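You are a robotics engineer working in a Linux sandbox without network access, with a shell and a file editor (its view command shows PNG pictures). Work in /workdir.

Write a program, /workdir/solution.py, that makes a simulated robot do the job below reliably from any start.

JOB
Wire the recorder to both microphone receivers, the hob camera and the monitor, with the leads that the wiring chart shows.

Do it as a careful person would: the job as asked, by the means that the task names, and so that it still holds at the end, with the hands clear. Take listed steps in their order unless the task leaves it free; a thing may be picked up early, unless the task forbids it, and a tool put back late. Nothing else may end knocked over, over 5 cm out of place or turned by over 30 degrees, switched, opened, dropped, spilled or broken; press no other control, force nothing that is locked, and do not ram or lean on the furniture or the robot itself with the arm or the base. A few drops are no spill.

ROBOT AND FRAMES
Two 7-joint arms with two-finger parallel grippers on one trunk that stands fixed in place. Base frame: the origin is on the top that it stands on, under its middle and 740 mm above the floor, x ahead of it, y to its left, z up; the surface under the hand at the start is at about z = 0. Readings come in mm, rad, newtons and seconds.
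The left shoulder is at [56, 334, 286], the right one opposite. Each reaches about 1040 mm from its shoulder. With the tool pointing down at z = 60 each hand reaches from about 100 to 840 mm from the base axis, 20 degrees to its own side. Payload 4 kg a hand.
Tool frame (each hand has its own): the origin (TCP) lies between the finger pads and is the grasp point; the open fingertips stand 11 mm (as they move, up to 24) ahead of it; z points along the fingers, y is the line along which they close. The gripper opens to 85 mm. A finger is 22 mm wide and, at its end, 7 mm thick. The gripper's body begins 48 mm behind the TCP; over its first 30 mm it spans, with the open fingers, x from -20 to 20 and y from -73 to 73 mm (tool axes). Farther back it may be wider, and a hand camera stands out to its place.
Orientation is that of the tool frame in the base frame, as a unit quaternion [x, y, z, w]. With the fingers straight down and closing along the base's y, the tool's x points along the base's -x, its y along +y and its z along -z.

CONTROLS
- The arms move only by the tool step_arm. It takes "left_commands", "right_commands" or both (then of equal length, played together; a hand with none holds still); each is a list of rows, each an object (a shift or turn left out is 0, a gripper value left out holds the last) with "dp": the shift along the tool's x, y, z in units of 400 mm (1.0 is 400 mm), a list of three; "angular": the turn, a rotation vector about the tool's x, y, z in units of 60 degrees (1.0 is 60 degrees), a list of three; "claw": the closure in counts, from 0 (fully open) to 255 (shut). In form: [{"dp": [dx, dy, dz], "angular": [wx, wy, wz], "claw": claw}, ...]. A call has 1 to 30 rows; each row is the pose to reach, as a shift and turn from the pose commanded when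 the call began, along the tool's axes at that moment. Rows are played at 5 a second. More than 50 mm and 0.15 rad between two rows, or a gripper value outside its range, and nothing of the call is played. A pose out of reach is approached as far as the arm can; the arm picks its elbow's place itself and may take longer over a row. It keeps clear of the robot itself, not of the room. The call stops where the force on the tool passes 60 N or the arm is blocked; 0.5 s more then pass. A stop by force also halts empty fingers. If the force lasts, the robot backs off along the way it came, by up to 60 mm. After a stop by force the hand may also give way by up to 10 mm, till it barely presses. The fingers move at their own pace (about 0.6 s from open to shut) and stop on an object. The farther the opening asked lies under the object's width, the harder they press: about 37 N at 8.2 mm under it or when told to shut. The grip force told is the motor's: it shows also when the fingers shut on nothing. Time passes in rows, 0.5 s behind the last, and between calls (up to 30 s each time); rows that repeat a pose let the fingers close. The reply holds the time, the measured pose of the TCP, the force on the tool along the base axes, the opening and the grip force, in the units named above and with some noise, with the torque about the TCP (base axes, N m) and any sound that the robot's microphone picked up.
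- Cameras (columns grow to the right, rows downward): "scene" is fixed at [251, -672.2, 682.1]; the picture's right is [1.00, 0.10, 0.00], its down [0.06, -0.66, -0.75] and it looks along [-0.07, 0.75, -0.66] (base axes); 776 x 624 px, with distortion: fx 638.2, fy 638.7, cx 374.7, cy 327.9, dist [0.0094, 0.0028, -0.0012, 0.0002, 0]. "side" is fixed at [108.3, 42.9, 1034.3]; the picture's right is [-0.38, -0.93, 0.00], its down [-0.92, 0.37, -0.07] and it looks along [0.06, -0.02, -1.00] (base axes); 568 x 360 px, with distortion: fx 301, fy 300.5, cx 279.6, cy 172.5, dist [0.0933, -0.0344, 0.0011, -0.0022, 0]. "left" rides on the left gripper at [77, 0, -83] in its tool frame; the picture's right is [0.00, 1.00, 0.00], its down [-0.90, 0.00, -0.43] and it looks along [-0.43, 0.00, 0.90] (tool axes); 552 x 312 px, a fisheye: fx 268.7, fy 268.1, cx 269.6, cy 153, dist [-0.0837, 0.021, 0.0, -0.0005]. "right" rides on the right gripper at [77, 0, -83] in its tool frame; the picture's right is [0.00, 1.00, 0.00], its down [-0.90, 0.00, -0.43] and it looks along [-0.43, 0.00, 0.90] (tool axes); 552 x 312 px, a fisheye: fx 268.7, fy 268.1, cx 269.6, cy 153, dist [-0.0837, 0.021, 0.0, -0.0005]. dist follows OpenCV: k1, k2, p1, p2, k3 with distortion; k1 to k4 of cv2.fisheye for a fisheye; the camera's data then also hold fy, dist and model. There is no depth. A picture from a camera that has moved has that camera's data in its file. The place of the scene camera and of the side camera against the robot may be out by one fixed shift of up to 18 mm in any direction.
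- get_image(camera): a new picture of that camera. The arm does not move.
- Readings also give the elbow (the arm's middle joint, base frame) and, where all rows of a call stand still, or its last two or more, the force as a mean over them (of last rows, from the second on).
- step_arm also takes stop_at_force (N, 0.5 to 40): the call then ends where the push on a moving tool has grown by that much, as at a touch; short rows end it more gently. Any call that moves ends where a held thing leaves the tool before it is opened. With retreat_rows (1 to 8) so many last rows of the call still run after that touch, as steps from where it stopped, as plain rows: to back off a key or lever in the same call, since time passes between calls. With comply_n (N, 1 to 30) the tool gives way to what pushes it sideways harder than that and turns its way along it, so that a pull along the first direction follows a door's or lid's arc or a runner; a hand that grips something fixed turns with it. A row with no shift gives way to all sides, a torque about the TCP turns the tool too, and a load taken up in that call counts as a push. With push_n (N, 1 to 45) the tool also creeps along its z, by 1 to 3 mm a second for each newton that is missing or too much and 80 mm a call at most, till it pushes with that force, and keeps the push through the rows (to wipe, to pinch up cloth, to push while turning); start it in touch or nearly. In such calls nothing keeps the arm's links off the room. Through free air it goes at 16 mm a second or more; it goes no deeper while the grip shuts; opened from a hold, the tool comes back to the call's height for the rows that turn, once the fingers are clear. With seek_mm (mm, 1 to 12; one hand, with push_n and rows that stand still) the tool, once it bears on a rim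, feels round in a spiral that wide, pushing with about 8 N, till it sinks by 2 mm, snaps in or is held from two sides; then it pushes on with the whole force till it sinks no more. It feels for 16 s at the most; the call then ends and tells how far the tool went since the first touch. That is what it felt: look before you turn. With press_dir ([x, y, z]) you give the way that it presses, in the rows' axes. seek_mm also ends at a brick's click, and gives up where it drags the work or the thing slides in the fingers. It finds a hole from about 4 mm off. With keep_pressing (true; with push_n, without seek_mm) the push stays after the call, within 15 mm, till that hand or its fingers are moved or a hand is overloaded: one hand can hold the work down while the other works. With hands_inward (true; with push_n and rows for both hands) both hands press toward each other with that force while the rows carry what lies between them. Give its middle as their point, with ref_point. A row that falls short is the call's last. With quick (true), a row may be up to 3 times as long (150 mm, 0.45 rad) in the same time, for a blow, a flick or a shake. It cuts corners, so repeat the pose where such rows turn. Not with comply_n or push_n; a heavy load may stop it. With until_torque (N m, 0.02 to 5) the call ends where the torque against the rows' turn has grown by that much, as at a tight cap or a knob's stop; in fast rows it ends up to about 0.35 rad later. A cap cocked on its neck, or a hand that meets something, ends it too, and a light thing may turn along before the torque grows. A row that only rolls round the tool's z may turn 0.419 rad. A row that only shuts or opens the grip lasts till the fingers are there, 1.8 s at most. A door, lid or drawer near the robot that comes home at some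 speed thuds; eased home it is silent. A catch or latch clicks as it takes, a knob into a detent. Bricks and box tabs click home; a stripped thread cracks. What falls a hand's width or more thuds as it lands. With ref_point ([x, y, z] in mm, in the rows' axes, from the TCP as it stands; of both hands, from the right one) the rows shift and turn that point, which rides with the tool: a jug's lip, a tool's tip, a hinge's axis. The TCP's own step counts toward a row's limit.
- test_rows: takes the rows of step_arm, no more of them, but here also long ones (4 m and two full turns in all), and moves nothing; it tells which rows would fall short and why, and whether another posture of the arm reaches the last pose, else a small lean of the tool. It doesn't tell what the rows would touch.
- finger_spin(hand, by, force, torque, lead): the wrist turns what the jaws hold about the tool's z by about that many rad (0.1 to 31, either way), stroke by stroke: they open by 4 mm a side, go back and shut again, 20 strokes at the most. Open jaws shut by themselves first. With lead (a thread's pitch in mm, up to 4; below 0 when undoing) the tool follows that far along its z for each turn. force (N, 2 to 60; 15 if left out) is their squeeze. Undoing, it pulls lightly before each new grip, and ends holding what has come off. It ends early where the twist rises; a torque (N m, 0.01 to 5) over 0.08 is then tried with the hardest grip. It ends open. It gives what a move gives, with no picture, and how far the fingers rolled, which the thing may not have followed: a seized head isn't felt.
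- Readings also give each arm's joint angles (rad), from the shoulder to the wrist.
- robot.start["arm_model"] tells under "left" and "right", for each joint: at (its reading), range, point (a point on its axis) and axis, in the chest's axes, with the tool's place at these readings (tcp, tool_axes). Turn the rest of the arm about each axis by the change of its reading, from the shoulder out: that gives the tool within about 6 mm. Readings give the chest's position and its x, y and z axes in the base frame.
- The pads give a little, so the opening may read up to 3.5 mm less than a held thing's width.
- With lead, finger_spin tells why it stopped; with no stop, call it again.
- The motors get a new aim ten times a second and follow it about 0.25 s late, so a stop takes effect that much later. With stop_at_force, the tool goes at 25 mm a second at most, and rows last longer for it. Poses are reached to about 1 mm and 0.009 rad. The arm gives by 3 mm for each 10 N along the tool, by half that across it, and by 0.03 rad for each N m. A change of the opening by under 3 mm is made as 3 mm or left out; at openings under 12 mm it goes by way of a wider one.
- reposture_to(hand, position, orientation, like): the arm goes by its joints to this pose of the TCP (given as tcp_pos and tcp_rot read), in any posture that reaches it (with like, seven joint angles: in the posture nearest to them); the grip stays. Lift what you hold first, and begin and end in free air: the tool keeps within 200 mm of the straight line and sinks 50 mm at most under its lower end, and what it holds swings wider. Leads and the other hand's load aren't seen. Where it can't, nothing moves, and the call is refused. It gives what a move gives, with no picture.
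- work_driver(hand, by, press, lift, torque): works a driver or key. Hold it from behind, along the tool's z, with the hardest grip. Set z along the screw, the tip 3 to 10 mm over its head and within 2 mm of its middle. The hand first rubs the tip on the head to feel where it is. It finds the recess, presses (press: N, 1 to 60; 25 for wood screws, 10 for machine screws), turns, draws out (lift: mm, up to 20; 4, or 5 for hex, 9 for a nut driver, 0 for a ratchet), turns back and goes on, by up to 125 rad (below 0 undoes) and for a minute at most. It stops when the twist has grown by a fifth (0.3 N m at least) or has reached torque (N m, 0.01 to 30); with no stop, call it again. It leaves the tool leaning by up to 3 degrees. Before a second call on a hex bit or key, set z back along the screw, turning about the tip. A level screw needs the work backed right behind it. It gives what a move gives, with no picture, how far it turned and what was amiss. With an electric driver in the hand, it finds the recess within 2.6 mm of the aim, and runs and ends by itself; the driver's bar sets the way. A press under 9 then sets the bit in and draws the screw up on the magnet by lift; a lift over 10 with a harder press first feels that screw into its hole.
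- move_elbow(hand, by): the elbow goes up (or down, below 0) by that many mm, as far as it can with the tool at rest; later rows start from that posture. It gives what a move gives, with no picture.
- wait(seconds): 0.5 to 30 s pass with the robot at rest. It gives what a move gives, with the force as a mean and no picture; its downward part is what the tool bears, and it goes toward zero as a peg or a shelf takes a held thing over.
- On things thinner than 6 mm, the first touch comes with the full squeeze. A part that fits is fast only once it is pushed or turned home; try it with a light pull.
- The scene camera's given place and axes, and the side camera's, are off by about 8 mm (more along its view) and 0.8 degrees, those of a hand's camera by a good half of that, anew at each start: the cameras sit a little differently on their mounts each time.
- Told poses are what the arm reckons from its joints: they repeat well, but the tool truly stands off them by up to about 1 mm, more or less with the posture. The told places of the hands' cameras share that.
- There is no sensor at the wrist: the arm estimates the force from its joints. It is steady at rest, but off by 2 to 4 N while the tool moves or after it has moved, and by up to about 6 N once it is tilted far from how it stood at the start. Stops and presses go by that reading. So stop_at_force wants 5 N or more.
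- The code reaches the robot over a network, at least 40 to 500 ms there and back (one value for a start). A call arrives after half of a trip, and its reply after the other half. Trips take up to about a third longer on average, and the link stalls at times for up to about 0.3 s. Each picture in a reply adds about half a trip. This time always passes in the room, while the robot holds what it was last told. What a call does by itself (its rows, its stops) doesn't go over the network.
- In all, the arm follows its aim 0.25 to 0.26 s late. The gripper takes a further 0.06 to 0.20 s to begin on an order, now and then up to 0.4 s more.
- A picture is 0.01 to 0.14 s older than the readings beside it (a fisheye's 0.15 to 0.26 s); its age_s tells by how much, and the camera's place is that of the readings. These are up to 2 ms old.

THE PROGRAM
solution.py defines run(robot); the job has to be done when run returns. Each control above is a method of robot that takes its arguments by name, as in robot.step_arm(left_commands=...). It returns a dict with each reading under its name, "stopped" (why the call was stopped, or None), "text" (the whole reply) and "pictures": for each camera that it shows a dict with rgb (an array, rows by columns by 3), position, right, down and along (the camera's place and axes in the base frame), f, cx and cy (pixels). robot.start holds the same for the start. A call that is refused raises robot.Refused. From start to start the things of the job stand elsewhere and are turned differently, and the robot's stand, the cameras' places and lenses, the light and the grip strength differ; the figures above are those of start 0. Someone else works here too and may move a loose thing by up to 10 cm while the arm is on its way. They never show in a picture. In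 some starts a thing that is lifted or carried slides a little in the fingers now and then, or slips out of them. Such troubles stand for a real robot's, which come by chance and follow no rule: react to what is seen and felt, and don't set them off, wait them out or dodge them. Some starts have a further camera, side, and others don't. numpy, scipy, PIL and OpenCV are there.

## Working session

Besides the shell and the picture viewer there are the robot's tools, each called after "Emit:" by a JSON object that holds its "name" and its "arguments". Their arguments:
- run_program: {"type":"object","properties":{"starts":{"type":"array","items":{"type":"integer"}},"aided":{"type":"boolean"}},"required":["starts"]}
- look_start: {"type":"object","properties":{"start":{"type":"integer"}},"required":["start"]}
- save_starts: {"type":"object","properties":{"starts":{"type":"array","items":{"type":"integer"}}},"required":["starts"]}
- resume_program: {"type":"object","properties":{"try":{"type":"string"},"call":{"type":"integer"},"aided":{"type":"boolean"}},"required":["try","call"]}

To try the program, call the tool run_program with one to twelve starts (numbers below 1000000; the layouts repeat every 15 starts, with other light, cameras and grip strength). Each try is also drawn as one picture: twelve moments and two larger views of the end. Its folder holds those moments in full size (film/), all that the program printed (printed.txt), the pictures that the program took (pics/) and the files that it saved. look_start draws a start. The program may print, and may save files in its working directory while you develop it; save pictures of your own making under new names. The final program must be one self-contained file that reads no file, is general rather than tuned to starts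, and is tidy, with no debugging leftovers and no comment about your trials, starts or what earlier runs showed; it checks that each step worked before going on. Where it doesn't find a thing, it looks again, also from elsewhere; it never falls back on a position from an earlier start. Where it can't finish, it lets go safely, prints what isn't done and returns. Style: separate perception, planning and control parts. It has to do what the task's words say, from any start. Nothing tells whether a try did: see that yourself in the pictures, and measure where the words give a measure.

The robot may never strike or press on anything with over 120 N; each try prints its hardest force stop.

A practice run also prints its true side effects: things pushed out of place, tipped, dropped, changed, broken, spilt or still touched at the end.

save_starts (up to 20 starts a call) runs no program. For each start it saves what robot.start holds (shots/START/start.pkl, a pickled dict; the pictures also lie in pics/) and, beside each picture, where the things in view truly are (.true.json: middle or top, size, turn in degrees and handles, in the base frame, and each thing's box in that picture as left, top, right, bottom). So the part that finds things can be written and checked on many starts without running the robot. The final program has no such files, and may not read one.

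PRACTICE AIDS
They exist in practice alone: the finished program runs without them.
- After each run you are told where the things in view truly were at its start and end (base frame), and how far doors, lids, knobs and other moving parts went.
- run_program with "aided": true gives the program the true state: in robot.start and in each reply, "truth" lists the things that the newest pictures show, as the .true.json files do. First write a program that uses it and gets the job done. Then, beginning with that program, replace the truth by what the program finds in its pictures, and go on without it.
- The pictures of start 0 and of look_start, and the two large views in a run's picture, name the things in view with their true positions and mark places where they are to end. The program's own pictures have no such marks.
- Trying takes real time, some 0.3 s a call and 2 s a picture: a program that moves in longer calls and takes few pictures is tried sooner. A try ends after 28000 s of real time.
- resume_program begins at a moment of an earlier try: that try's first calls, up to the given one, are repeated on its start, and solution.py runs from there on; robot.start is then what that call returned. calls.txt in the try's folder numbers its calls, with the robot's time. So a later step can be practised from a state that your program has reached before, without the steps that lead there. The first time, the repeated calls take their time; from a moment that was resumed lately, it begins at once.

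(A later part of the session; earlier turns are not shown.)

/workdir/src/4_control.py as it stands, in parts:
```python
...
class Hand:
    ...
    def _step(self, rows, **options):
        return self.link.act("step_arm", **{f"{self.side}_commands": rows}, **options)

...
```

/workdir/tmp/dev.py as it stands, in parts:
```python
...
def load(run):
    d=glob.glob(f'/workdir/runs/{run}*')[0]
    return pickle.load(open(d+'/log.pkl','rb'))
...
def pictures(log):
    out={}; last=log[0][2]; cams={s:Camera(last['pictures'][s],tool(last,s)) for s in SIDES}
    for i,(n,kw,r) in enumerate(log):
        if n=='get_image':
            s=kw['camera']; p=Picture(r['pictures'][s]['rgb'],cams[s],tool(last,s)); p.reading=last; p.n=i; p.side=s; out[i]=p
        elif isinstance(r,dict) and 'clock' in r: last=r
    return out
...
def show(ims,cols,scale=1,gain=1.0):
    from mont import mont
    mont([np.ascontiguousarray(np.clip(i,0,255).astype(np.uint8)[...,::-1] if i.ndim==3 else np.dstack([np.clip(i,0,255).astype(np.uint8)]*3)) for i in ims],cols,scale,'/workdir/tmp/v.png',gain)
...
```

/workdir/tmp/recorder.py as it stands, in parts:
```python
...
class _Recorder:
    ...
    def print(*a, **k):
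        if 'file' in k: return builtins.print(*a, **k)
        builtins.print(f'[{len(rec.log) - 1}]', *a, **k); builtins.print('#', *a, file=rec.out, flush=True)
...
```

```bash
cd /workdir && ls runs/014_start0 && cat runs/014_start0/printed.txt | head -80 && sed -n 60,175p runs/014_start0/trace.txt | cut -c1-210
```

```text
calls.txt
film
film.png
log.pkl
pics
printed.txt
solution.py
trace.txt
[63] plan 1.0 r blue body plug[234. 183.] h-89 spot[234. 186.] hand-89 tilt10 open28 -> MIC 2 h0
[68]   -> 0.6 r blue body plug[233. 179.] h-88 spot[233. 183.] hand-88 tilt10 open28 -> MIC 2 h0
[78]    touch 13.5
[79]    push -3.7 [ 3.7 -0.1 -0.8] 1
[83]    eased [ 3.4 -0.1 -1.2] [-7.7 -2.   2.7]
[90] plan 1.8 r blue body plug[177.  73.] h-54 spot[175.  76.] hand-54 tilt0 open28 -> HOST h0
[94]   -> 1.5 r blue body plug[177.  72.] h-54 spot[175.  76.] hand-54 tilt0 open28 -> HOST h0
[104]    touch 17.7
[105]    push -3.2 [ 3.3 -1.2 -1.3] 1
[109]    eased [ 3.2 -1.3 -1.7] [-11.2  -6.7   4.4]
[111] blue lead: the right hand did not arrive (8 mm short)
[116] plan 1.3 r red body plug[113. 106.] h-114 spot[114. 109.] hand-114 tilt10 open28 -> MIC 1 h0
[121]   -> 1.1 r red body plug[112. 103.] h-114 spot[113. 107.] hand-114 tilt5 open28 -> CHEF h0
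[131]    touch 11.6
[132]    push -4.4 [ 4.4 -0.3 -0.7] 1
[136]    eased [ 4.2 -0.4 -1.2] [-11.1  -6.3   2.7]
[138] red lead: the right hand did not arrive (7 mm short)
[141] plan 2.1 r red body plug[ 80. 146.] h-104 spot[ 81. 150.] hand-104 tilt0 open28 -> MIC 1 h0
[147]   -> 1.4 r red body plug[ 79. 144.] h-104 spot[ 80. 148.] hand-104 tilt0 open28 -> MIC 1 h0
[157]    touch 20.0
[158]    push -2.8 [ 2.8 -0.2 -0.7] 1
[162]    eased [ 2.7 -0.2 -1.2] [-8.5 -2.1  2.2]
[164] red lead: the right hand did not arrive (5 mm short)
[167] plan 1.6 r yellow body plug[206.   7.] h85 spot[206.   3.] hand85 tilt5 open34 -> CAM h0
[171]   -> 0.5 r yellow body plug[205.  10.] h85 spot[205.   6.] hand85 tilt5 open34 -> CAM h0
[181]    touch 4.1
[182]    seek -0.6 [0.6 0.2 3.2] 0
[183]    push -1.6 [ 1.6 -0.1  3.9] 0
[187]    eased [1.  0.2 3.3] [-6.9 -0.8  2.7]
[202] plan 7.1 l yellow cable plug[256.   4.] h95 spot[259. -82.] hand52 tilt0 open29 -> [ 188. -153.] h52
[206]   -> 6.7 l yellow cable plug[256.   4.] h95 spot[257. -82.] hand53 tilt0 open29 -> [ 187. -153.] h53
[222] plan 4.8 l yellow body plug[294. -62.] h51 spot[289. -69.] hand36 tilt10 open41 -> CAMERA h0
[225]   -> 4.3 l yellow body plug[293. -61.] h52 spot[288. -67.] hand37 tilt10 open41 -> CAMERA h0
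[235]    touch 9.7
[236]    seek 4.1 [-4.1  0.9  1.9] 0
[237]    push -0.3 [0.3 0.3 2.2] 1
[241]    eased [-0.1  0.2  1.4] [-12.5   4.9   3.9]
[243] yellow lead: the left hand did not arrive (9 mm short)
[247] plan 1.3 l green body plug[116. -64.] h113 spot[118. -68.] hand113 tilt10 open34 -> MON h0
[252]   -> 0.8 l green body plug[115. -63.] h113 spot[117. -67.] hand113 tilt10 open34 -> MONITOR h0
[262]    touch 8.7
[263]    seek -1.7 [ 1.7 -0.4  1.9] 0
[264]    push -3.6 [ 3.6 -0.3  1.8] 1
[268]    eased [ 3.2 -0.3  1.4] [-12.    5.6   3.4]
[270] green lead: the left hand did not arrive (8 mm short)
[273] plan 1.7 l green body plug[  50. -100.] h111 spot[  52. -103.] hand111 tilt10 open34 -> MON h0
[278]   -> 1.0 l green body plug[ 49. -98.] h111 spot[  50. -101.] hand111 tilt10 open34 -> MON h0
[288]    touch 5.5
[289]    seek -1.8 [1.8 0.7 1. ] 1
[289]    eased [1.8 0.7 1. ] [-2.4  0.3 -0.6]
[297] Not plugged in: []
60 get_im r       {'taken': ''} 
61 repost r 103.0 cpu0.8  [158.7, 173.9, 302.3] [-1.8, -0.4, 1.0] 45.2  
62 wait r 104.2   [158.7, 173.9, 302.3] [-1.7, -0.4, 0.9] 45.2  
63 get_im r       {'taken': ''} 
# plan 1.0 r blue body plug[234. 183.] h-89 spot[234. 186.] hand-89 tilt10 open28 -> MIC 2 h0
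64 repost r 107.7 cpu1.2  [200.1, 193.9, 220.0] [0.4, 2.2, 2.3] 45.2  
65 repost r 109.9   [234.8, 202.8, 136.2] [1.0, -1.0, 2.1] 45.2  
66 repost r 112.4   [233.5, 199.0, 121.1] [-2.0, 0.4, 2.8] 45.2  
67 wait r 113.6   [233.6, 199.0, 121.4] [-2.0, 0.4, 2.8] 45.2  
68 get_im r       {'taken': ''} 
#   -> 0.6 r blue body plug[233. 179.] h-88 spot[233. 183.] hand-88 tilt10 open28 -> MIC 2 h0
69 step_a r 116.0 cpu0.7  [233.6, 198.9, 121.2] [-1.7, 0.1, 2.5] 27.2 {"right joints allow a turn about the tool's z of": '[3.84, -3.142]'} 
70 test_r r       {'every row is in reach': ''} every row is in reach
71 step_a r 118.0   [233.0, 186.8, 41.3] [-0.6, -0.3, 2.6] 27.2 {"right joints allow a turn about the tool's z of": '[4.014, -3.316]'} 
72 step_a r 119.8  {'stop_at_force': 6} [233.1, 187.1, 24.9] [-1.6, -1.3, 1.8] 27.2 {"right joints allow a turn about the tool's z of": '[4.014, -3.316]', 'stopped in row 3 (right hand)': 'the force on the tool
73 step_a r 120.9   [233.3, 187.0, 26.0] [-1.8, -0.8, 0.9] 27.2 {"right joints allow a turn about the tool's z of": '[4.014, -3.316]'} 
74 step_a r 122.1   [233.2, 187.0, 26.0] [-1.9, -0.7, 1.0] 14.8 {"right joints allow a turn about the tool's z of": '[4.014, -3.316]'} 
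75 step_a r 127.8   [250.8, 38.6, 61.1] [0.3, 1.5, 2.0] 14.8 {"right joints allow a turn about the tool's z of": '[4.887, -2.094]'} 
76 wait r 129.0   [250.8, 38.7, 61.3] [0.3, 1.5, 2.0] 14.8  
77 get_im r       {'taken': ''} 
78 step_a r 131.5  {'stop_at_force': 7} [281.0, 39.4, 60.7] [3.9, -0.1, -0.1] 14.8 {"right joints allow a turn about the tool's z of": '[5.236, -2.094]', 'stopped in row 5 (right hand)': 'the force on the tool 
#    touch 13.5
79 step_a r 134.2  {'push_n': 28} [298.2, 39.4, 60.7] [-28.1, -4.6, 8.8] 14.8 {"right joints allow a turn about the tool's z of": '[6.109, -1.92]', 'heard': 'snap'} 
#    push -3.7 [ 3.7 -0.1 -0.8] 1
80 step_a r 135.4   [298.1, 39.4, 60.6] [-19.7, -2.1, 5.0] 14.8 {"right joints allow a turn about the tool's z of": '[6.109, -1.92]'} 
81 step_a r 136.7   [298.1, 39.4, 60.4] [-12.8, -2.4, 3.9] 14.8 {"right joints allow a turn about the tool's z of": '[5.934, -1.92]'} 
82 step_a r 137.9   [298.0, 39.4, 60.4] [-11.1, -2.4, 3.6] 14.8 {"right joints allow a turn about the tool's z of": '[5.934, -1.92]'} 
83 step_a r 139.2   [297.9, 39.4, 60.3] [-7.7, -2.0, 2.7] 14.8 {"right joints allow a turn about the tool's z of": '[5.76, -1.92]'} 
#    eased [ 3.4 -0.1 -1.2] [-7.7 -2.   2.7]
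84 step_a r 140.9   [297.9, 39.4, 60.3] [-0.1, -0.6, 3.0] 26.5 {"right joints allow a turn about the tool's z of": '[5.76, -2.094]'} 
85 step_a r 142.4   [286.9, 39.7, 125.5] [0.0, 0.2, 1.1] 26.5 {"right joints allow a turn about the tool's z of": '[5.76, -2.094]'} 
86 wait r 143.5   [286.8, 39.7, 125.1] [0.0, 0.3, 1.0] 26.5  
87 get_im r       {'taken': ''} 
88 repost r 146.5   [158.6, 160.8, 302.8] [-0.1, 0.5, 1.1] 26.5  
89 wait r 147.7   [158.7, 160.8, 302.3] [0.2, 0.4, 1.0] 26.5  
90 get_im r       {'taken': ''} 
# plan 1.8 r blue body plug[177.  73.] h-54 spot[175.  76.] hand-54 tilt0 open28 -> HOST h0
91 repost r 150.9 cpu0.9  [172.0, 132.3, 203.4] [1.1, 1.1, 2.5] 26.5  
92 repost r 153.1   [175.0, 76.6, 120.1] [0.9, -1.3, 1.5] 26.5  
93 wait r 154.3   [175.0, 76.7, 120.3] [0.9, -1.2, 1.5] 26.5  
94 get_im r       {'taken': ''} 
#   -> 1.5 r blue body plug[177.  72.] h-54 spot[175.  76.] hand-54 tilt0 open28 -> HOST h0
95 step_a r 156.2 cpu0.7  [175.0, 76.7, 120.3] [0.9, -1.3, 1.5] 26.5 {"right joints allow a turn about the tool's z of": '[4.363, -3.142]'} 
96 test_r r       {'every row is in reach': ''} every row is in reach
97 step_a r 158.4   [174.8, 75.6, 39.8] [-0.3, -0.7, 1.1] 26.5 {"right joints allow a turn about the tool's z of": '[3.491, -3.142]'} 
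98 step_a r 160.2  {'stop_at_force': 6} [175.3, 75.5, 23.6] [1.1, 0.1, 2.8] 26.5 {"right joints allow a turn about the tool's z of": '[3.491, -3.142]', 'stopped in row 3 (right hand)': 'the force on the tool ch
99 step_a r 161.2   [174.4, 75.8, 24.7] [1.5, -0.6, 1.5] 26.5 {"right joints allow a turn about the tool's z of": '[3.316, -3.142]'} 
100 step_a r 162.7   [174.4, 75.7, 24.6] [1.5, -0.7, 1.5] 14.8 {"right joints allow a turn about the tool's z of": '[3.316, -3.142]'} 
101 step_a r 168.4   [254.0, 346.5, 60.6] [0.5, -0.2, 0.7] 14.8 {"right joints allow a turn about the tool's z of": '[5.061, -1.396]'} 
102 wait r 169.6   [253.9, 346.6, 60.8] [0.5, -0.2, 0.7] 14.8  
103 get_im r       {'taken': ''} 
104 step_a r 171.9  {'stop_at_force': 7} [279.9, 345.5, 59.2] [-1.6, -2.4, 3.0] 14.8 {"right joints allow a turn about the tool's z of": '[5.061, -1.222]', 'stopped in row 4 (right hand)': 'the force on the too
#    touch 17.7
105 step_a r 174.6  {'push_n': 28} [300.8, 345.4, 58.8] [-25.8, -14.3, 8.9] 14.8 {"right joints allow a turn about the tool's z of": '[5.061, -1.047]', 'heard': 'snap'} 
#    push -3.2 [ 3.3 -1.2 -1.3] 1
106 step_a r 175.8   [300.8, 345.4, 58.7] [-20.9, -11.6, 7.5] 14.8 {"right joints allow a turn about the tool's z of": '[5.061, -1.222]'} 
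107 step_a r 177.1   [300.7, 345.3, 58.6] [-15.9, -7.8, 6.1] 14.8 {"right joints allow a turn about the tool's z of": '[5.061, -1.222]'} 
108 step_a r 178.4   [300.7, 345.3, 58.5] [-13.5, -6.7, 5.7] 14.8 {"right joints allow a turn about the tool's z of": '[5.061, -1.222]'} 
109 step_a r 179.7   [300.7, 345.3, 58.4] [-11.2, -6.7, 4.4] 14.8 {"right joints allow a turn about the tool's z of": '[5.061, -1.222]'} 
#    eased [ 3.2 -1.3 -1.7] [-11.2  -6.7   4.4]
110 step_a r 181.5   [300.7, 345.2, 58.5] [-0.3, 0.6, 3.5] 26.5 {"right joints allow a turn about the tool's z of": '[5.061, -1.222]'} 
111 step_a r 183.0   [293.3, 346.4, 126.1] [-0.1, -1.1, 2.2] 26.5 {"right joints allow a turn about the tool's z of": '[4.887, -1.222]'} 
# blue lead: the right hand did not arrive (8 mm short)
112 repost r 185.1   [273.2, 273.4, 195.0] [0.8, 0.1, 0.2] 26.5  
113 repost r 187.0   [248.4, 162.9, 244.9] [-0.1, 0.9, 2.1] 26.5  
114 repost r 188.7   [158.3, 115.7, 303.3] [0.1, 0.0, 1.7] 26.5  
115 wait r 189.8   [158.7, 115.8, 302.9] [0.1, -0.1, 1.3] 26.5  
116 get_im r       {'taken': ''} 
# plan 1.3 r red body plug[113. 106.] h-114 spot[114. 109.] hand-114 tilt10 open28 -> MIC 1 h0
117 repost r 193.9 cpu1.0  [147.3, 126.3, 241.9] [0.3, -0.4, 1.8] 26.5  
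118 repost r 196.7   [133.6, 127.2, 181.1] [0.0, -0.3, 1.2] 26.5  
119 repost r 199.4   [119.4, 120.5, 121.0] [-0.3, -0.6, 1.9] 26.5  
120 wait r 200.6   [119.5, 120.6, 121.1] [-0.3, -0.6, 1.8] 26.5  
121 get_im r       {'taken': ''} 
#   -> 1.1 r red body plug[112. 103.] h-114 spot[113. 107.] hand-114 tilt5 open28 -> CHEF h0
122 step_a r 202.7 cpu0.8  [119.5, 120.6, 121.1] [-0.3, -0.6, 1.9] 26.5 {"right joints allow a turn about the tool's z of": '[3.316, -4.189]'} 
123 test_r r       {'every row is in reach': ''} every row is in reach
124 step_a r 204.9   [114.2, 108.1, 40.8] [0.1, -0.7, 1.6] 26.5 {"right joints allow a turn about the tool's z of": '[2.618, -4.363]'} 
125 step_a r 206.6  {'stop_at_force': 6} [114.2, 109.5, 24.4] [0.4, -2.0, 3.4] 26.5 {"right joints allow a turn about the tool's z of": '[2.618, -4.363]', 'stopped in row 3 (right hand)': 'the force on the tool
126 step_a r 207.7   [114.7, 108.3, 25.3] [-0.1, -1.0, 2.4] 26.5 {"right joints allow a turn about the tool's z of": '[2.618, -4.363]'} 
127 step_a r 209.0   [114.5, 108.1, 25.1] [0.0, -1.0, 2.4] 14.8 {"right joints allow a turn about the tool's z of": '[2.618, -4.363]'} 
128 step_a r 214.7   [252.6, 226.1, 60.7] [-1.0, 0.3, 2.0] 14.8 {"right joints allow a turn about the tool's z of": '[5.585, -1.745]'} 
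129 wait r 215.8   [252.7, 226.0, 60.9] [-1.0, 0.3, 2.0] 14.8  
130 get_im r       {'taken': ''} 
131 step_a r 218.4  {'stop_at_force': 7} [284.4, 225.3, 59.6] [0.9, -1.2, -1.7] 14.8 {"right joints allow a turn about the tool's z of": '[5.585, -1.745]', 'stopped in row 5 (right hand)': 'the force on the too
#    touch 11.6
132 step_a r 221.1  {'push_n': 28} [300.4, 225.8, 59.9] [-27.1, -11.3, 5.7] 14.8 {"right joints allow a turn about the tool's z of": '[5.585, -1.571]', 'heard': 'snap'} 
#    push -4.4 [ 4.4 -0.3 -0.7] 1
133 step_a r 222.3   [300.3, 225.8, 59.7] [-22.5, -10.0, 4.9] 14.8 {"right joints allow a turn about the tool's z of": '[5.585, -1.571]'} 
134 step_a r 223.6   [300.3, 225.7, 59.6] [-17.4, -7.5, 3.7] 14.8 {"right joints allow a turn about the tool's z of": '[5.585, -1.571]'} 
135 step_a r 224.8   [300.2, 225.7, 59.5] [-13.7, -7.5, 3.2] 14.8 {"right joints allow a turn about the tool's z of": '[5.585, -1.571]'} 
136 step_a r 226.1   [300.2, 225.7, 59.4] [-11.1, -6.3, 2.7] 14.8 {"right joints allow a turn about the tool's z of": '[5.585, -1.745]'} 
#    eased [ 4.2 -0.4 -1.2] [-11.1  -6.3   2.7]
137 step_a r 227.7   [300.1, 225.7, 59.4] [-1.0, -1.9, 2.0] 26.5 {"right joints allow a turn about the tool's z of": '[5.585, -1.745]'} 
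138 step_a r 229.2   [292.1, 225.6, 125.8] [-1.0, 0.2, 1.9] 26.5 {"right joints allow a turn about the tool's z of": '[5.585, -1.571]'} 
# red lead: the right hand did not arrive (7 mm short)
139 repost r 231.7   [158.5, 124.7, 302.7] [0.6, -1.9, 0.9] 26.5  
140 wait r 232.8   [158.8, 124.8, 302.4] [0.5, -1.9, 0.8] 26.5  
141 get_im r       {'taken': ''} 
# plan 2.1 r red body plug[ 80. 146.] h-104 spot[ 81. 150.] hand-104 tilt0 open28 -> MIC 1 h0
142 repost r 236.2 cpu0.9  [197.9, 102.4, 275.1] [-0.4, -1.6, 0.3] 26.5  
143 repost r 238.5   [233.9, 76.3, 250.5] [-1.0, -0.8, 0.1] 26.5  
144 repost r 240.7   [266.2, 45.5, 228.7] [-0.5, 0.4, 0.5] 26.5  
145 repost r 243.1   [80.0, 149.6, 120.0] [0.8, 0.4, 2.3] 26.5  
146 wait r 244.3   [80.4, 149.7, 120.5] [0.8, 0.4, 2.3] 26.5  
147 get_im r       {'taken': ''} 
#   -> 1.4 r red body plug[ 79. 144.] h-104 spot[ 80. 148.] hand-104 tilt0 open28 -> MIC 1 h0
148 step_a r 246.1 cpu0.5  [80.4, 149.7, 120.4] [0.8, 0.4, 2.3] 26.5 {"right joints allow a turn about the tool's z of": '[2.967, -4.189]'} 
149 test_r r       {'every row is in reach': ''} every row is in reach
150 step_a r 248.1   [79.9, 147.3, 39.3] [0.8, -0.8, 2.9] 26.5 {"right joints allow a turn about the tool's z of": '[2.269, -4.189]'} 
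151 step_a r 249.9  {'stop_at_force': 6} [79.8, 147.9, 23.6] [0.0, -0.5, 4.4] 26.5 {"right joints allow a turn about the tool's z of": '[2.094, -4.189]', 'stopped in row 3 (right hand)': 'the force on the tool 
152 step_a r 250.9   [79.9, 147.8, 24.6] [-0.3, -0.7, 3.3] 26.5 {"right joints allow a turn about the tool's z of": '[2.094, -4.189]'} 
153 step_a r 252.2   [80.0, 147.8, 24.7] [-0.4, -0.8, 3.5] 14.8 {"right joints allow a turn about the tool's z of": '[2.094, -4.189]'} 
154 step_a r 257.9   [253.7, 87.1, 59.9] [-0.2, 0.9, 3.9] 14.8 {"right joints allow a turn about the tool's z of": '[5.934, -1.92]'} 
155 wait r 259.0   [253.8, 87.2, 60.1] [-0.1, 1.0, 3.8] 14.8  
156 get_im r       {'taken': ''} 
```

```bash
cd /workdir && sed -n 185,345p runs/014_start0/trace.txt | sed -e "s/{\"[a-z]* joints allow a turn about the tool's z of\": '\[[^]]*\]',\? \?/{/" | grep -v -e repost -e get_im -e wait | cut -c1-260; ls runs/014_start0/pics | tr '\n' ' '
```

```text
163 step_a r 270.9   [300.8, 87.4, 59.0] [1.3, -0.1, 2.0] 27.2 {} 
164 step_a r 272.3   [291.2, 87.9, 125.3] [0.6, 0.3, 1.7] 27.2 {} 
# red lead: the right hand did not arrive (5 mm short)
# plan 1.6 r yellow body plug[206.   7.] h85 spot[206.   3.] hand85 tilt5 open34 -> CAM h0
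#   -> 0.5 r yellow body plug[205.  10.] h85 spot[205.   6.] hand85 tilt5 open34 -> CAM h0
172 step_a r 285.4 cpu0.7  [205.4, -2.6, 120.8] [-0.7, -1.4, 1.2] 34.4 {} 
173 test_r r       {'every row is in reach': ''} every row is in reach
174 step_a r 287.4   [204.0, 3.9, 41.2] [1.3, -1.3, 1.5] 34.4 {} 
175 step_a r 289.2  {'stop_at_force': 6} [205.1, 4.0, 23.9] [1.3, 0.5, 3.8] 34.4 {'stopped in row 3 (right hand)': 'the force on the tool changed by as much as was asked; the commanded pose now lies on the '} 
176 step_a r 290.2   [205.3, 3.6, 24.9] [1.0, 0.7, 2.4] 34.4 {} 
177 step_a r 291.7   [205.3, 3.6, 25.0] [1.4, 1.0, 2.7] 21.1 {} 
178 step_a r 297.4   [272.9, -9.3, 62.0] [-0.7, 0.7, 3.2] 20.9 {} 
181 step_a r 300.7  {'stop_at_force': 7} [292.3, -8.6, 61.1] [2.3, 1.6, 1.4] 20.9 {'stopped in row 3 (right hand)': 'the force on the tool changed by as much as was asked; the commanded pose now lies on the '} 
#    touch 4.1
182 step_a r 316.3  {'push_n': 25, 'seek_mm': 5} [297.0, -8.5, 65.2] [-0.3, 1.2, 2.6] 20.9 {'the right tool went since the first touch': '[4.9, 0.3, 3.8]', 'stopped in row 10 (right hand)': 'it sank and bears again, or is held from two sides; the commanded pos
#    seek -0.6 [0.6 0.2 3.2] 0
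183 step_a r 318.9  {'push_n': 28} [298.0, -8.8, 65.9] [-27.3, -3.1, 11.1] 20.9 {} 
#    push -1.6 [ 1.6 -0.1  3.9] 0
184 step_a r 320.2   [297.8, -8.7, 65.7] [-21.5, -1.4, 7.7] 20.9 {} 
185 step_a r 321.5   [297.6, -8.7, 65.5] [-14.8, -1.1, 6.2] 20.9 {} 
186 step_a r 322.7   [297.5, -8.6, 65.5] [-10.9, -3.2, 5.6] 20.9 {} 
187 step_a r 324.0   [297.4, -8.5, 65.3] [-6.9, -0.8, 2.7] 20.9 {} 
#    eased [1.  0.2 3.3] [-6.9 -0.8  2.7]
188 step_a r 325.7   [297.3, -8.5, 65.2] [0.0, -0.1, 1.5] 32.8 {} 
189 step_a r 327.2   [286.2, -8.8, 124.4] [1.0, -0.3, 0.2] 32.8 {} 
# plan 7.1 l yellow cable plug[256.   4.] h95 spot[259. -82.] hand52 tilt0 open29 -> [ 188. -153.] h52
#   -> 6.7 l yellow cable plug[256.   4.] h95 spot[257. -82.] hand53 tilt0 open29 -> [ 187. -153.] h53
207 step_a l 360.3 cpu0.7  [259.0, -81.9, 120.2] [-1.0, 2.3, 0.5] 28.4 {} 
208 test_r l       {'every row is in reach': ''} every row is in reach
209 step_a l 362.3   [257.4, -82.0, 40.0] [1.3, -0.5, 0.5] 28.4 {} 
210 step_a l 364.1  {'stop_at_force': 6} [257.5, -82.6, 23.4] [1.2, 1.9, 2.5] 28.4 {'stopped in row 3 (left hand)': 'the force on the tool changed by as much as was asked; the commanded pose now lies on the '} 
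211 step_a l 365.2   [257.5, -82.4, 24.4] [-0.2, 2.0, 0.9] 28.4 {} 
212 step_a l 366.4   [257.6, -82.4, 24.5] [0.2, 2.1, 1.2] 3.6 {} 
213 step_a l 368.7   [186.3, -152.4, 42.0] [1.8, 3.3, 0.1] 3.6 {} 
214 step_a l 370.0  {'stop_at_force': 7} [186.4, -152.5, 26.5] [1.9, 1.4, 0.8] 3.6 {} 
215 step_a l 371.2   [186.4, -152.4, 26.6] [2.2, 1.5, 0.8] 16.8 {} 
216 step_a l 372.9   [185.7, -152.8, 124.7] [0.3, 1.3, 0.7] 16.8 {} 
# plan 4.8 l yellow body plug[294. -62.] h51 spot[289. -69.] hand36 tilt10 open41 -> CAMERA h0
#   -> 4.3 l yellow body plug[293. -61.] h52 spot[288. -67.] hand37 tilt10 open41 -> CAMERA h0
226 step_a l 387.9 cpu0.8  [278.8, -75.9, 121.1] [2.0, 1.3, 0.8] 40.7 {} 
227 test_r l       {'every row is in reach': ''} every row is in reach
228 step_a l 389.9   [284.3, -70.2, 41.7] [0.5, 2.0, 1.6] 40.7 {} 
229 step_a l 391.7  {'stop_at_force': 6} [284.1, -70.3, 23.7] [0.5, 1.7, 3.0] 40.7 {'stopped in row 3 (left hand)': 'the force on the tool changed by as much as was asked; the commanded pose now lies on the '} 
230 step_a l 392.7   [284.0, -69.8, 25.1] [-0.4, -0.6, -0.4] 40.7 {} 
231 step_a l 394.2   [283.7, -69.9, 25.5] [-0.2, 0.2, 1.1] 20.9 {} 
232 step_a l 399.9   [267.1, -309.5, 61.1] [-0.1, 0.3, 3.0] 21.1 {} 
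235 step_a l 403.0  {'stop_at_force': 7} [280.7, -309.4, 61.9] [-0.3, 1.5, 0.9] 21.1 {'stopped in row 3 (left hand)': 'the force on the tool changed by as much as was asked; the commanded pose now lies on the '} 
#    touch 9.7
236 step_a l 413.2  {'push_n': 25, 'seek_mm': 5} [286.3, -308.7, 64.4] [-2.0, 1.6, 1.6] 20.9 {'the left tool went since the first touch': '[4.6, 0.9, 2.4]', 'stopped in row 10 (left hand)': 'it sank and bears again, or is held from two sides; the commanded pos
#    seek 4.1 [-4.1  0.9  1.9] 0
237 step_a l 415.8  {'push_n': 28} [290.7, -309.3, 64.7] [-27.8, 9.5, 6.6] 21.1 {'heard': 'snap'} 
#    push -0.3 [0.3 0.3 2.2] 1
238 step_a l 417.1   [290.5, -309.3, 64.3] [-21.8, 6.4, 5.4] 21.1 {} 
239 step_a l 418.4   [290.4, -309.3, 64.2] [-17.6, 5.5, 4.5] 21.1 {} 
240 step_a l 419.6   [290.3, -309.4, 64.0] [-14.7, 5.2, 4.1] 21.1 {} 
241 step_a l 420.9   [290.3, -309.4, 63.9] [-12.5, 4.9, 3.9] 21.1 {} 
#    eased [-0.1  0.2  1.4] [-12.5   4.9   3.9]
242 step_a l 422.6   [290.2, -309.4, 63.9] [-0.6, 0.4, 1.3] 32.8 {} 
243 step_a l 424.1   [284.1, -308.4, 124.7] [0.3, 1.7, 0.4] 32.8 {} 
# yellow lead: the left hand did not arrive (9 mm short)
# plan 1.3 l green body plug[116. -64.] h113 spot[118. -68.] hand113 tilt10 open34 -> MON h0
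#   -> 0.8 l green body plug[115. -63.] h113 spot[117. -67.] hand113 tilt10 open34 -> MONITOR h0
253 step_a l 441.5 cpu0.6  [122.9, -79.0, 120.9] [1.1, 0.4, 2.4] 32.8 {} 
254 test_r l       {'every row is in reach': ''} every row is in reach
255 step_a l 443.5   [117.7, -70.4, 42.0] [-0.7, 0.5, 2.6] 32.8 {} 
256 step_a l 445.2  {'stop_at_force': 6} [117.3, -70.5, 24.8] [0.5, 0.7, 3.9] 32.8 {'stopped in row 3 (left hand)': 'the force on the tool changed by as much as was asked; the commanded pose now lies on the '} 
257 step_a l 446.3   [118.6, -70.5, 25.9] [0.0, 1.3, 2.1] 32.8 {} 
258 step_a l 447.8   [119.0, -70.4, 25.8] [-0.6, 1.5, 2.1] 20.9 {} 
259 step_a l 453.5   [271.4, -185.4, 62.7] [0.3, -0.2, 0.5] 21.1 {} 
262 step_a l 456.5  {'stop_at_force': 7} [286.3, -185.5, 62.0] [1.2, 2.1, 2.7] 21.1 {'stopped in row 3 (left hand)': 'the force on the tool changed by as much as was asked; the commanded pose now lies on the '} 
#    touch 8.7
263 step_a l 466.6  {'push_n': 25, 'seek_mm': 5} [296.7, -185.0, 64.7] [0.9, 2.2, 1.4] 20.9 {'the left tool went since the first touch': '[8.3, -0.2, 2.4]', 'stopped in row 10 (left hand)': 'it sank and bears again, or is held from two sides; the commanded pos
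#    seek -1.7 [ 1.7 -0.4  1.9] 0
264 step_a l 469.2  {'push_n': 28} [298.6, -184.9, 64.6] [-27.4, 9.0, 6.6] 21.1 {'heard': 'snap'} 
#    push -3.6 [ 3.6 -0.3  1.8] 1
265 step_a l 470.5   [298.5, -184.9, 64.5] [-22.9, 8.6, 5.9] 21.1 {} 
266 step_a l 471.8   [298.4, -184.9, 64.3] [-18.2, 6.3, 4.3] 21.1 {} 
267 step_a l 473.1   [298.3, -184.9, 64.2] [-14.5, 5.9, 3.6] 21.1 {} 
268 step_a l 474.3   [298.2, -184.9, 64.2] [-12.0, 5.6, 3.4] 21.1 {} 
#    eased [ 3.2 -0.3  1.4] [-12.    5.6   3.4]
269 step_a l 476.2   [298.2, -184.9, 64.1] [0.1, 2.4, 1.2] 32.8 {} 
270 step_a l 477.7   [291.6, -185.6, 125.4] [1.5, 0.3, 0.8] 32.8 {} 
# green lead: the left hand did not arrive (8 mm short)
# plan 1.7 l green body plug[  50. -100.] h111 spot[  52. -103.] hand111 tilt10 open34 -> MON h0
#   -> 1.0 l green body plug[ 49. -98.] h111 spot[  50. -101.] hand111 tilt10 open34 -> MON h0
279 step_a l 493.7 cpu0.5  [56.3, -115.5, 120.7] [1.8, 2.5, 2.0] 32.8 {} 
280 test_r l       {'every row is in reach': ''} every row is in reach
281 step_a l 495.8   [51.7, -104.7, 41.8] [2.0, -0.2, 1.7] 32.8 {} 
282 step_a l 497.6  {'stop_at_force': 6} [51.8, -104.7, 24.4] [1.2, 0.5, 3.4] 32.8 {'stopped in row 3 (left hand)': 'the force on the tool changed by as much as was asked; the commanded pose now lies on the '} 
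283 step_a l 498.7   [51.0, -105.3, 25.7] [1.9, 1.3, 1.3] 32.8 {} 
284 step_a l 500.2   [51.0, -105.2, 25.6] [1.7, 1.2, 1.6] 20.9 {} 
285 step_a l 505.9   [272.1, -56.8, 62.8] [1.0, 1.5, 1.8] 21.1 {} 
288 step_a l 509.0  {'stop_at_force': 7} [289.2, -56.6, 61.5] [0.4, -0.9, -0.5] 21.1 {'stopped in row 3 (left hand)': 'the force on the tool changed by as much as was asked; the commanded pose now lies on the '} 
#    touch 5.5
289 step_a l 517.0  {'push_n': 25, 'seek_mm': 5} [296.5, -56.0, 63.6] [-2.4, 0.3, -0.6] 20.9 {'the left tool went since the first touch': '[6.6, 0.7, 1.7]', 'heard': 'snap', 'stopped in row 10 (left hand)': 'it sank and bears again, or is held from two sides; 
#    seek -1.8 [1.8 0.7 1. ] 1
#    eased [1.8 0.7 1. ] [-2.4  0.3 -0.6]
290 step_a l 518.3   [296.5, -56.0, 63.6] [-1.9, 0.4, 0.1] 32.8 {} 
291 step_a l 519.9   [281.4, -56.0, 124.5] [0.8, 2.0, 0.3] 32.8 {} 
000_left.json 000_left.png 000_right.json 000_right.png 000_scene.json 000_scene.png 000_side.json 000_side.png 014_right.json 014_right.png 023_left.json 023_left.png 029_left.json 029_left.png 033_left.json 033_left.png 039_left.json 039_left.png 044_left.json 044_left.png 057_right.json 057_right.png 061_right.json 061_right.png 067_right.json 067_right.png 072_right.json 072_right.png 076_right.json 076_right.png 079_right.json 079_right.png 086_right.json 086_right.png 097_right.json 097_right.png 109_right.json 109_right.png 112_right.json 112_right.png 117_right.json 117_right.png 127_right.json 127_right.png 142_right.json 142_right.png 148_right.json 148_right.png 159_right.json 159_right.png 171_right.json 171_right.png 178_right.json 178_right.png 188_right.json 188_right.png 200_right.json 200_right.png 204_right.json 204_right.png 214_right.json 214_right.png 226_right.json 226_right.png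 229_right.json 229_right.png 238_left.json 238_left.png 243_left.json 243_left.png 256_left.json 256_left.png 260_left.json 260_left.png 263_left.json 263_left.png 273_left.json 273_left.png 287_left.json 287_left.png 293_left.json 293_left.png 302_left.json 302_left.png 315_left.json 315_left.png 321_left.json 321_left.png 330_left.json 330_left.png 337_left.json 337_left.png 
```

```bash
cd /workdir/tmp && cat > t9.py <<'E'
from dev import *
L=load('014')
for i in (79,80,84,182,183,236,237,263,289):
    print(i,L[i][0],{k:v for k,v in L[i][1].items() if 'commands' not in k}); print(L[i][2]['text'][:1500].replace('\n',' | ')); print()
E
python t9.py | cut -c1-1300 | head -40
```

```text
79 step_arm {'push_n': 28, 'press_dir': [-0.9848490263885475, -0.003731255329371907, 0.17337379546862478]}
clock: 134.2 | left_tcp_pos: [59.8, 659.9, 399.9] | left_tcp_rot: [1.0, -0.001, 0.001, 0.001] | left_wrist_force: [3.0, 1.4, 0.4] | left_mean force: [2.91, 1.47, 0.52] | left_torque: [-0.02, 0.31, 0.0] | left_width: 45.2 | left_gripper_force: 0.0 | left_joint angles: [0.222, -0.288, 1.452, 1.55, 0.286, 1.627, 1.243] | left_elbow: [-48.0, 365.9, 690.9] | right_tcp_pos: [298.2, 39.4, 60.7] | right_tcp_rot: [-0.007, 0.997, -0.004, 0.074] | right_wrist_force: [-28.1, -4.6, 8.8] | right_mean force: [-17.32, -3.28, 5.5] | right_torque: [-0.15, 0.51, -0.4] | right_width: 14.8 | right_gripper_force: 36.5 | right_joint angles: [0.866, 0.649, -0.321, 1.927, 0.593, 0.614, 1.543] | right_elbow: [227.9, -140.9, 621.9] | right joints allow a turn about the tool's z of: [6.109, -1.92] | chest position: [-0.1, -0.2, 285.7] | chest axes: [[1.0, 0.0, 0.0001], [0.0, 1.0, 0.0], [-0.0001, 0.0, 1.0]] | heard: snap

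80 step_arm {}
clock: 135.4 | left_tcp_pos: [59.8, 659.9, 399.9] | left_tcp_rot: [1.0, -0.001, 0.001, 0.001] | left_wrist_force: [2.9, 1.4, 0.6] | left_mean force: [2.89, 1.47, 0.57] | left_torque: [0.0, 0.3, 0.01] | left_width: 45.2 | left_gripper_force: 0.2 | left_joint angles: [0.222, -0.288, 1.452, 1.55, 0.286, 1.627, 1.243] | left_elbow: [-48.0, 365.9, 690.9] | right_tcp_pos: [298.1, 39.4, 60.6] | right_tcp_rot: [-0.006, 0.997, -0.002, 0.076] | right_wrist_force: [-19.7, -2.1, 5.0] | right_mean force: [-19.79, -2.22, 5.16] | right_torque: [-0.11, 0.52, -0.32] | right_width: 14.8 | right_gripper_force: 36.7 | right_joint angles: [0.869, 0.648, -0.318, 1.932, 0.597, 0.607, 1.534] | right_elbow: [227.0, -141.0, 623.0] | right joints allow a turn about the tool's z of: [6.109, -1.92] | chest position: [-0.1, -0.2, 285.7] | chest axes: [[1.0, 0.0, 0.0], [0.0, 1.0, 0.0], [0.0, 0.0, 1.0]]

84 step_arm {}
clock: 140.9 | left_tcp_pos: [59.8, 659.9, 399.9] | left_tcp_rot: [1.0, -0.001, 0.001, 0.001] | left_wrist_force: [3.0, 1.3, 0.5] | left_mean force: [2.92, 1.45, 0.55] | left_torque: [0.0, 0.31, 0.0] | left_width: 45.2 | left_gripper_force: 0.1 | left_joint angles: [0.222, -0.288, 1.452, 1.55, 0.286, 1.627, 1.243] | left_elbow: [-48.0, 365.9, 690.9] | right_tcp_pos: [297.9, 39.4, 60.3] | right_tcp_rot: [-0.003, 0.997, -0.001, 0.079] | right_wrist_force: [-0.1, -0.6, 3.0] | right_mean force: [-0.12, -0.62, 2.98] | right_torque: [-0.1, 0.12, -0.14] | right_width: 26.5 | right_gripper_force: 0.1 | right_joint angles: [0.88, 0.646, -0.309, 1.937, 0.607, 0.599, 1.517] | right_elbow: [225.1, -140.0, 623.1] | right joints allow a turn about the tool's z of: [5.76, -2.094] | chest position: [-0.1, -0.2, 285.7] | chest axes: [[1.0, 0.0, 0.0], [0.0, 1.0, 0.0], [0.0, 0.0, 1.0]]

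182 step_arm {'push_n': 25, 'press_dir': [-0.9959399328586919, 0.0042391809430718025, 0.08992040637339259], 'seek_mm': 5}
clock: 316.3 | left_tcp_pos: [59.8, 659.9, 399.9] | left_tcp_rot: [1.0, -0.001, 0.001, 0.001] | left_wrist_force: [2.9, 1.5, 0.7] | left_mean force: [3.03, 1.43, 0.6] | left_torque: [-0.02, 0.28, 0.04] | left_width: 45.2 | left_gripper_force: 0.1 | left_joint angles: [0.223, -0.29, 1.452, 1.55, 0.286, 1.627, 1.241] | left_elbow: [-48.9, 366.1, 690.9] | right_tcp_pos: [297.0, -8.5, 65.2] | right_tcp_rot: [0.003, 0.999, 0.0, -0.035] | right_wrist_force: [-0.3, 1.2, 2.6] | right_mean force: [-10.42, 1.67, 2.43] | right_torque: [-0.19, -0.19, -0.06] | right_width: 20.9 | right_gripper_force: 37.4 | right_joint angles: [0.297, 0.827, -0.929, 1.927, 0.796, 0.857, 1.491] | right_elbow: [354.9, -247.9, 574.1] | right joints allow a turn about the tool's z of: [6.283, -1.92] | the right tool went since the first touch: [4.9, 0.3, 3.8] | chest position: [-0.1, -0.2, 285.7] | chest axes: [[1.0, 0.0, 0.0], [0.0, 1.0, 0.0], [0.0, 0.0, 1.0]] | stopped in row 10 (right hand): it sank and bears again, or is held from two sides; the commanded pose is now the measured one

183 step_arm {'push_n': 28, 'press_dir': [-0.9975126623191815, 0.008419794560993659, -0.06998282341010166]}
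clock: 318.9 | left_tcp_pos: [59.8, 659.9, 399.9] | left_tcp_rot: [1.0, -0.001, 0.001, 0.001] | left_wrist_force: [3.1, 1.5, 0.3] | left_mean force: [2.99, 1.4, 0.55] | left_torque: [-0.03, 0.29, 0.05] | left_width: 45.2 | left_gripper_force: 0.1 | left_joint angles: [0.223, -0.29, 1.452, 1.55, 0.286, 1.627, 1.241] | left_elbow: [-48.9, 366.1, 690.9] | right_tcp_pos: [298.0, -8.8, 65.9] | right_tcp_rot: [-0.003, 0.999, -0.001, -0.051] | right_wrist_force: [-27.3, -3.1, 11.1] | right_mean force: [-23.92, -2.71, 9.71] | right_torque: [0.04, 0.39, -0.31] | right_width: 20.9 | right_gripper_force: 36.9 | right_joint angles: [0.274, 0.848, -0.948, 1.902, 0.77, 0.883, 1.541] | right_elbow: [362.9, -253.0, 567.9] | right joints allow a turn about the tool's z of: [6.283, -1.92] | chest position: [-0.1, -0.2, 285.7] | chest axes: [[1.0, 0.0, 0.0001], [0.0, 1.0, 0.0], [-0.0001, 0.0, 1.0]]

236 step_arm {'push_n': 25, 'press_dir': [-0.9848352352855402, 0.006406873876301877, 0.17337390607357217], 'seek_mm': 5}
clock: 413.2 | left_tcp_pos: [286.3, -308.7, 64.4] | left_tcp_rot: [0.01, 0.999, -0.007, 0.051] | left_wrist_force: [-2.0, 1.6, 1.6] | left_mean force: [-8.21, -0.38, 1.07] | left_torque: [-0.2, -0.11, -0.06] | left_width: 20.9 | left_gripper_force: 36.7 | left_joint angles: [1.183, 1.093, -0.248, 0.857, 0.34, 1.182, 1.742] | left_elbow: [205.8, -13.1, 480.9] | right_tcp_pos: [180.0, -660.0, 399.7] | right_tcp_rot: [1.0, 0.002, 0.0, -0.001] | right_wrist_force: [1.9, 0.7, 2.1] | right_mean force: [1.57, 0.97, 1.86] | right_torque: [-0.15, 0.37, -0.13] | right_width: 32.8 | right_gripper_force: 0.1 | right_joint angles: [-1.21, 0.087, 0.019, 1.47, -0.002, 1.587, 1.232] | right_elbow: [68.1, -367.1, 704.9] | left joints allow a turn about the tool's z of: [1.396, -5.236] | the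 left tool went since the first touch: [4.6, 0.9, 2.4] | chest position: [-0.1, -0.2, 285.7] | chest axes: [[1.0, 0.0, 0.0], [0.0, 1.0, 0.0], [0.0, 0.0, 1.0]] | stopped in row 10 (left hand): it sank and bears again, or is held from two sides; the commanded pose is now the measured one

237 step_arm {'push_n': 28, 'press_dir': [-0.9945525252890549, 0.023098955698557754, 0.10164503276992748]}
clock: 415.8 | left_tcp_pos: [290.7, -309.3, 64.7] | left_tcp_rot: [0.013, 0.999, -0.002, 0.033] | left_wrist_force: [-27.8, 9.5, 6.6] | left_mean force: [-21.38, 8.1, 5.48] | left_torque: [0.01, 0.34, 0.42] | left_width: 21.1 | left_gripper_force: 36.0 | left_joint angles: [1.162, 1.115, -0.267, 0.805, 0.321, 1.227, 1.782] | left_elbow: [215.0, -13.9, 472.3] | right_tcp_pos: [179.9, -660.0, 399.7] | right_tcp_rot: [1.0, 0.002, 0.0, -0.001] | right_wrist_force: [1.9, 0.8, 2.1] | right_mean force: [1.85, 0.78, 2.03] | right_torque: [-0.16, 0.37, -0.13] | right_width: 32.8 | right_gripper_force: 0.0 | right_joint angles: [-1.21, 0.087, 0.019, 1.47, -0.002, 1.587, 1.232] | right_elbow: [68.1, -367.1, 704.9] | left joints allow a turn about the tool's z of: [1.396, -5.236] | chest position: [-0.1, -0.2, 285.7] | chest axes: [[1.0, 0.0, 0.0], [0.0, 1.0, -0.0001], [0.0, 0.0001, 1.0]] | heard: snap

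263 step_arm {'push_n': 25, 'press_dir': [-0.9848552614052797, 0.0002543685752096968, 0.17337834172400657], 'seek_mm': 5}
clock: 466.6 | left_tcp_pos: [296.7, -185.0, 64.7] | left_tcp_rot: [-0.004, 1.0, 0.008, 0.013] | left_wrist_force: [0.9, 2.2, 1.4] | left_mean force: [-11.52, 1.97, 1.99] | left_torque: [-0.03, -0.04, -0.04] | left_width: 20.9 | left_gripper_force: 36.9 | left_joint angles: [0.897, 0.918, -0.496, 1.349, 0.501, 1.004, 1.63] | left_elbow: [271.9, 73.9, 544.0] | right_tcp_pos: [180.0, -660.0, 399.7] | right_tcp_rot: [1.0, 0.002, 0.0, -0.001] | right_wrist_force: [1.7, 0.7, 2.0] | right_mean force: [1.87, 0.86, 2.03] | right_torque: [-0.16, 0.35, -0.13] | right_width: 32.8 | right_gripper_force: 0.1 | right_joint angles: [-1.21, 0.087, 0.019, 1.47, -0.002, 1.587, 1.232] | right_elbow: [68.1, -367.1, 704.9] | left joints allow a turn about the tool's z of: [1.745, -5.76] | the left tool went since the first touch: [8.3, -0.2, 2.4] | chest position: [-0.1, -0.2, 285.7] | chest axes: [[1.0, 0.0, 0.0], [0.0, 1.0, 0.0], [0.0, 0.0, 1.0]] | stopped in row 10 (left hand): it sank and bears again, or is held from two sides; the commanded pose is now the measured one

289 step_arm {'push_n': 25, 'press_dir': [-0.9837814157904475, 0.006404757772898075, 0.17925709197466225], 'seek_mm': 5}
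clock: 517.0 | left_tcp_pos: [296.5, -56.0, 63.6] | left_tcp_rot: [0.014, 0.998, 0.005, 0.053] | left_wrist_force: [-2.4, 0.3, -0.6] | left_mean force: [-9.22, 0.02, 0.07] | left_torque: [0.08, -0.44, 0.14] | left_width: 20.9 | left_gripper_force: 37.3 | left_joint angles: [0.791, 0.695, -0.44, 1.852, 0.607, 0.7, 1.555] | left_elbow: [251.9, 144.0, 611.1] | right_tcp_pos: [180.0, -660.0, 399.7] | right_tcp_rot: [1.0, 0.002, 0.0, -0.001] | right_wrist_force: [1.8, 0.7, 2.0] | right_mean force: [1.87, 0.89, 2.06] | right_torque: [-0.16, 0.36, -0.14] | right_width: 32.8 | right_gripper_force: 0.0 | right_joint angles: [-1.208, 0.087, 0.021, 1.47, -0.002, 1.587, 1.232] | right_elbow: [68.1, -367.1, 704.9] | left joints allow a turn about the tool's z of: [1.92, -6.109] | the left tool went since the first touch: [6.6, 0.7, 1.7] | chest position: [0.0, -0.2, 285.7] | chest axes: [[1.0, 0.0, 0.0], [0.0, 1.0, 0.0], [0.0, 0.0, 1.0]] | heard: snap | stopped in row 10 (left hand): it sank and bears again, or is held from two sides; the commanded pose is now the measured one
```

```bash
cd /workdir/tmp && cat > t9.py <<'E'
from dev import *
L=load('014'); P=pictures(L)
print(list(P))
show([P[i].rgb[:,110:430] for i in (77,87,180,191,234,261,287,293)],4,1.5,1.3)
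E
python t9.py; grep -n "" ../runs/014_start0/calls.txt | sed -n 195,225p | cut -c1-150
```

```text
[11, 18, 23, 26, 31, 35, 45, 48, 53, 57, 60, 63, 68, 77, 87, 90, 94, 103, 116, 121, 130, 141, 147, 156, 167, 171, 180, 191, 194, 202, 206, 218, 222, 225, 234, 247, 252, 261, 273, 278, 287, 293]
195:195 334.7 s reposture_to
196:196 337.0 s reposture_to
197:197 339.3 s reposture_to
198:198 341.4 s reposture_to
199:199 343.4 s reposture_to
200:200 345.5 s reposture_to
201:201 346.6 s wait
202:202 346.8 s get_image
203:203 354.4 s reposture_to
204:204 357.0 s reposture_to
205:205 358.1 s wait
206:206 358.3 s get_image
207:207 360.3 s step_arm
208:208 360.4 s test_rows
209:209 362.3 s step_arm
210:210 364.1 s step_arm
211:211 365.2 s step_arm
212:212 366.4 s step_arm
213:213 368.7 s step_arm
214:214 370.0 s step_arm
215:215 371.2 s step_arm
216:216 372.9 s step_arm
217:217 374.0 s wait
218:218 374.2 s get_image
219:219 376.6 s reposture_to
220:220 378.8 s reposture_to
221:221 380.0 s wait
222:222 380.2 s get_image
223:223 384.1 s reposture_to
224:224 385.2 s wait
225:225 385.5 s get_image
```

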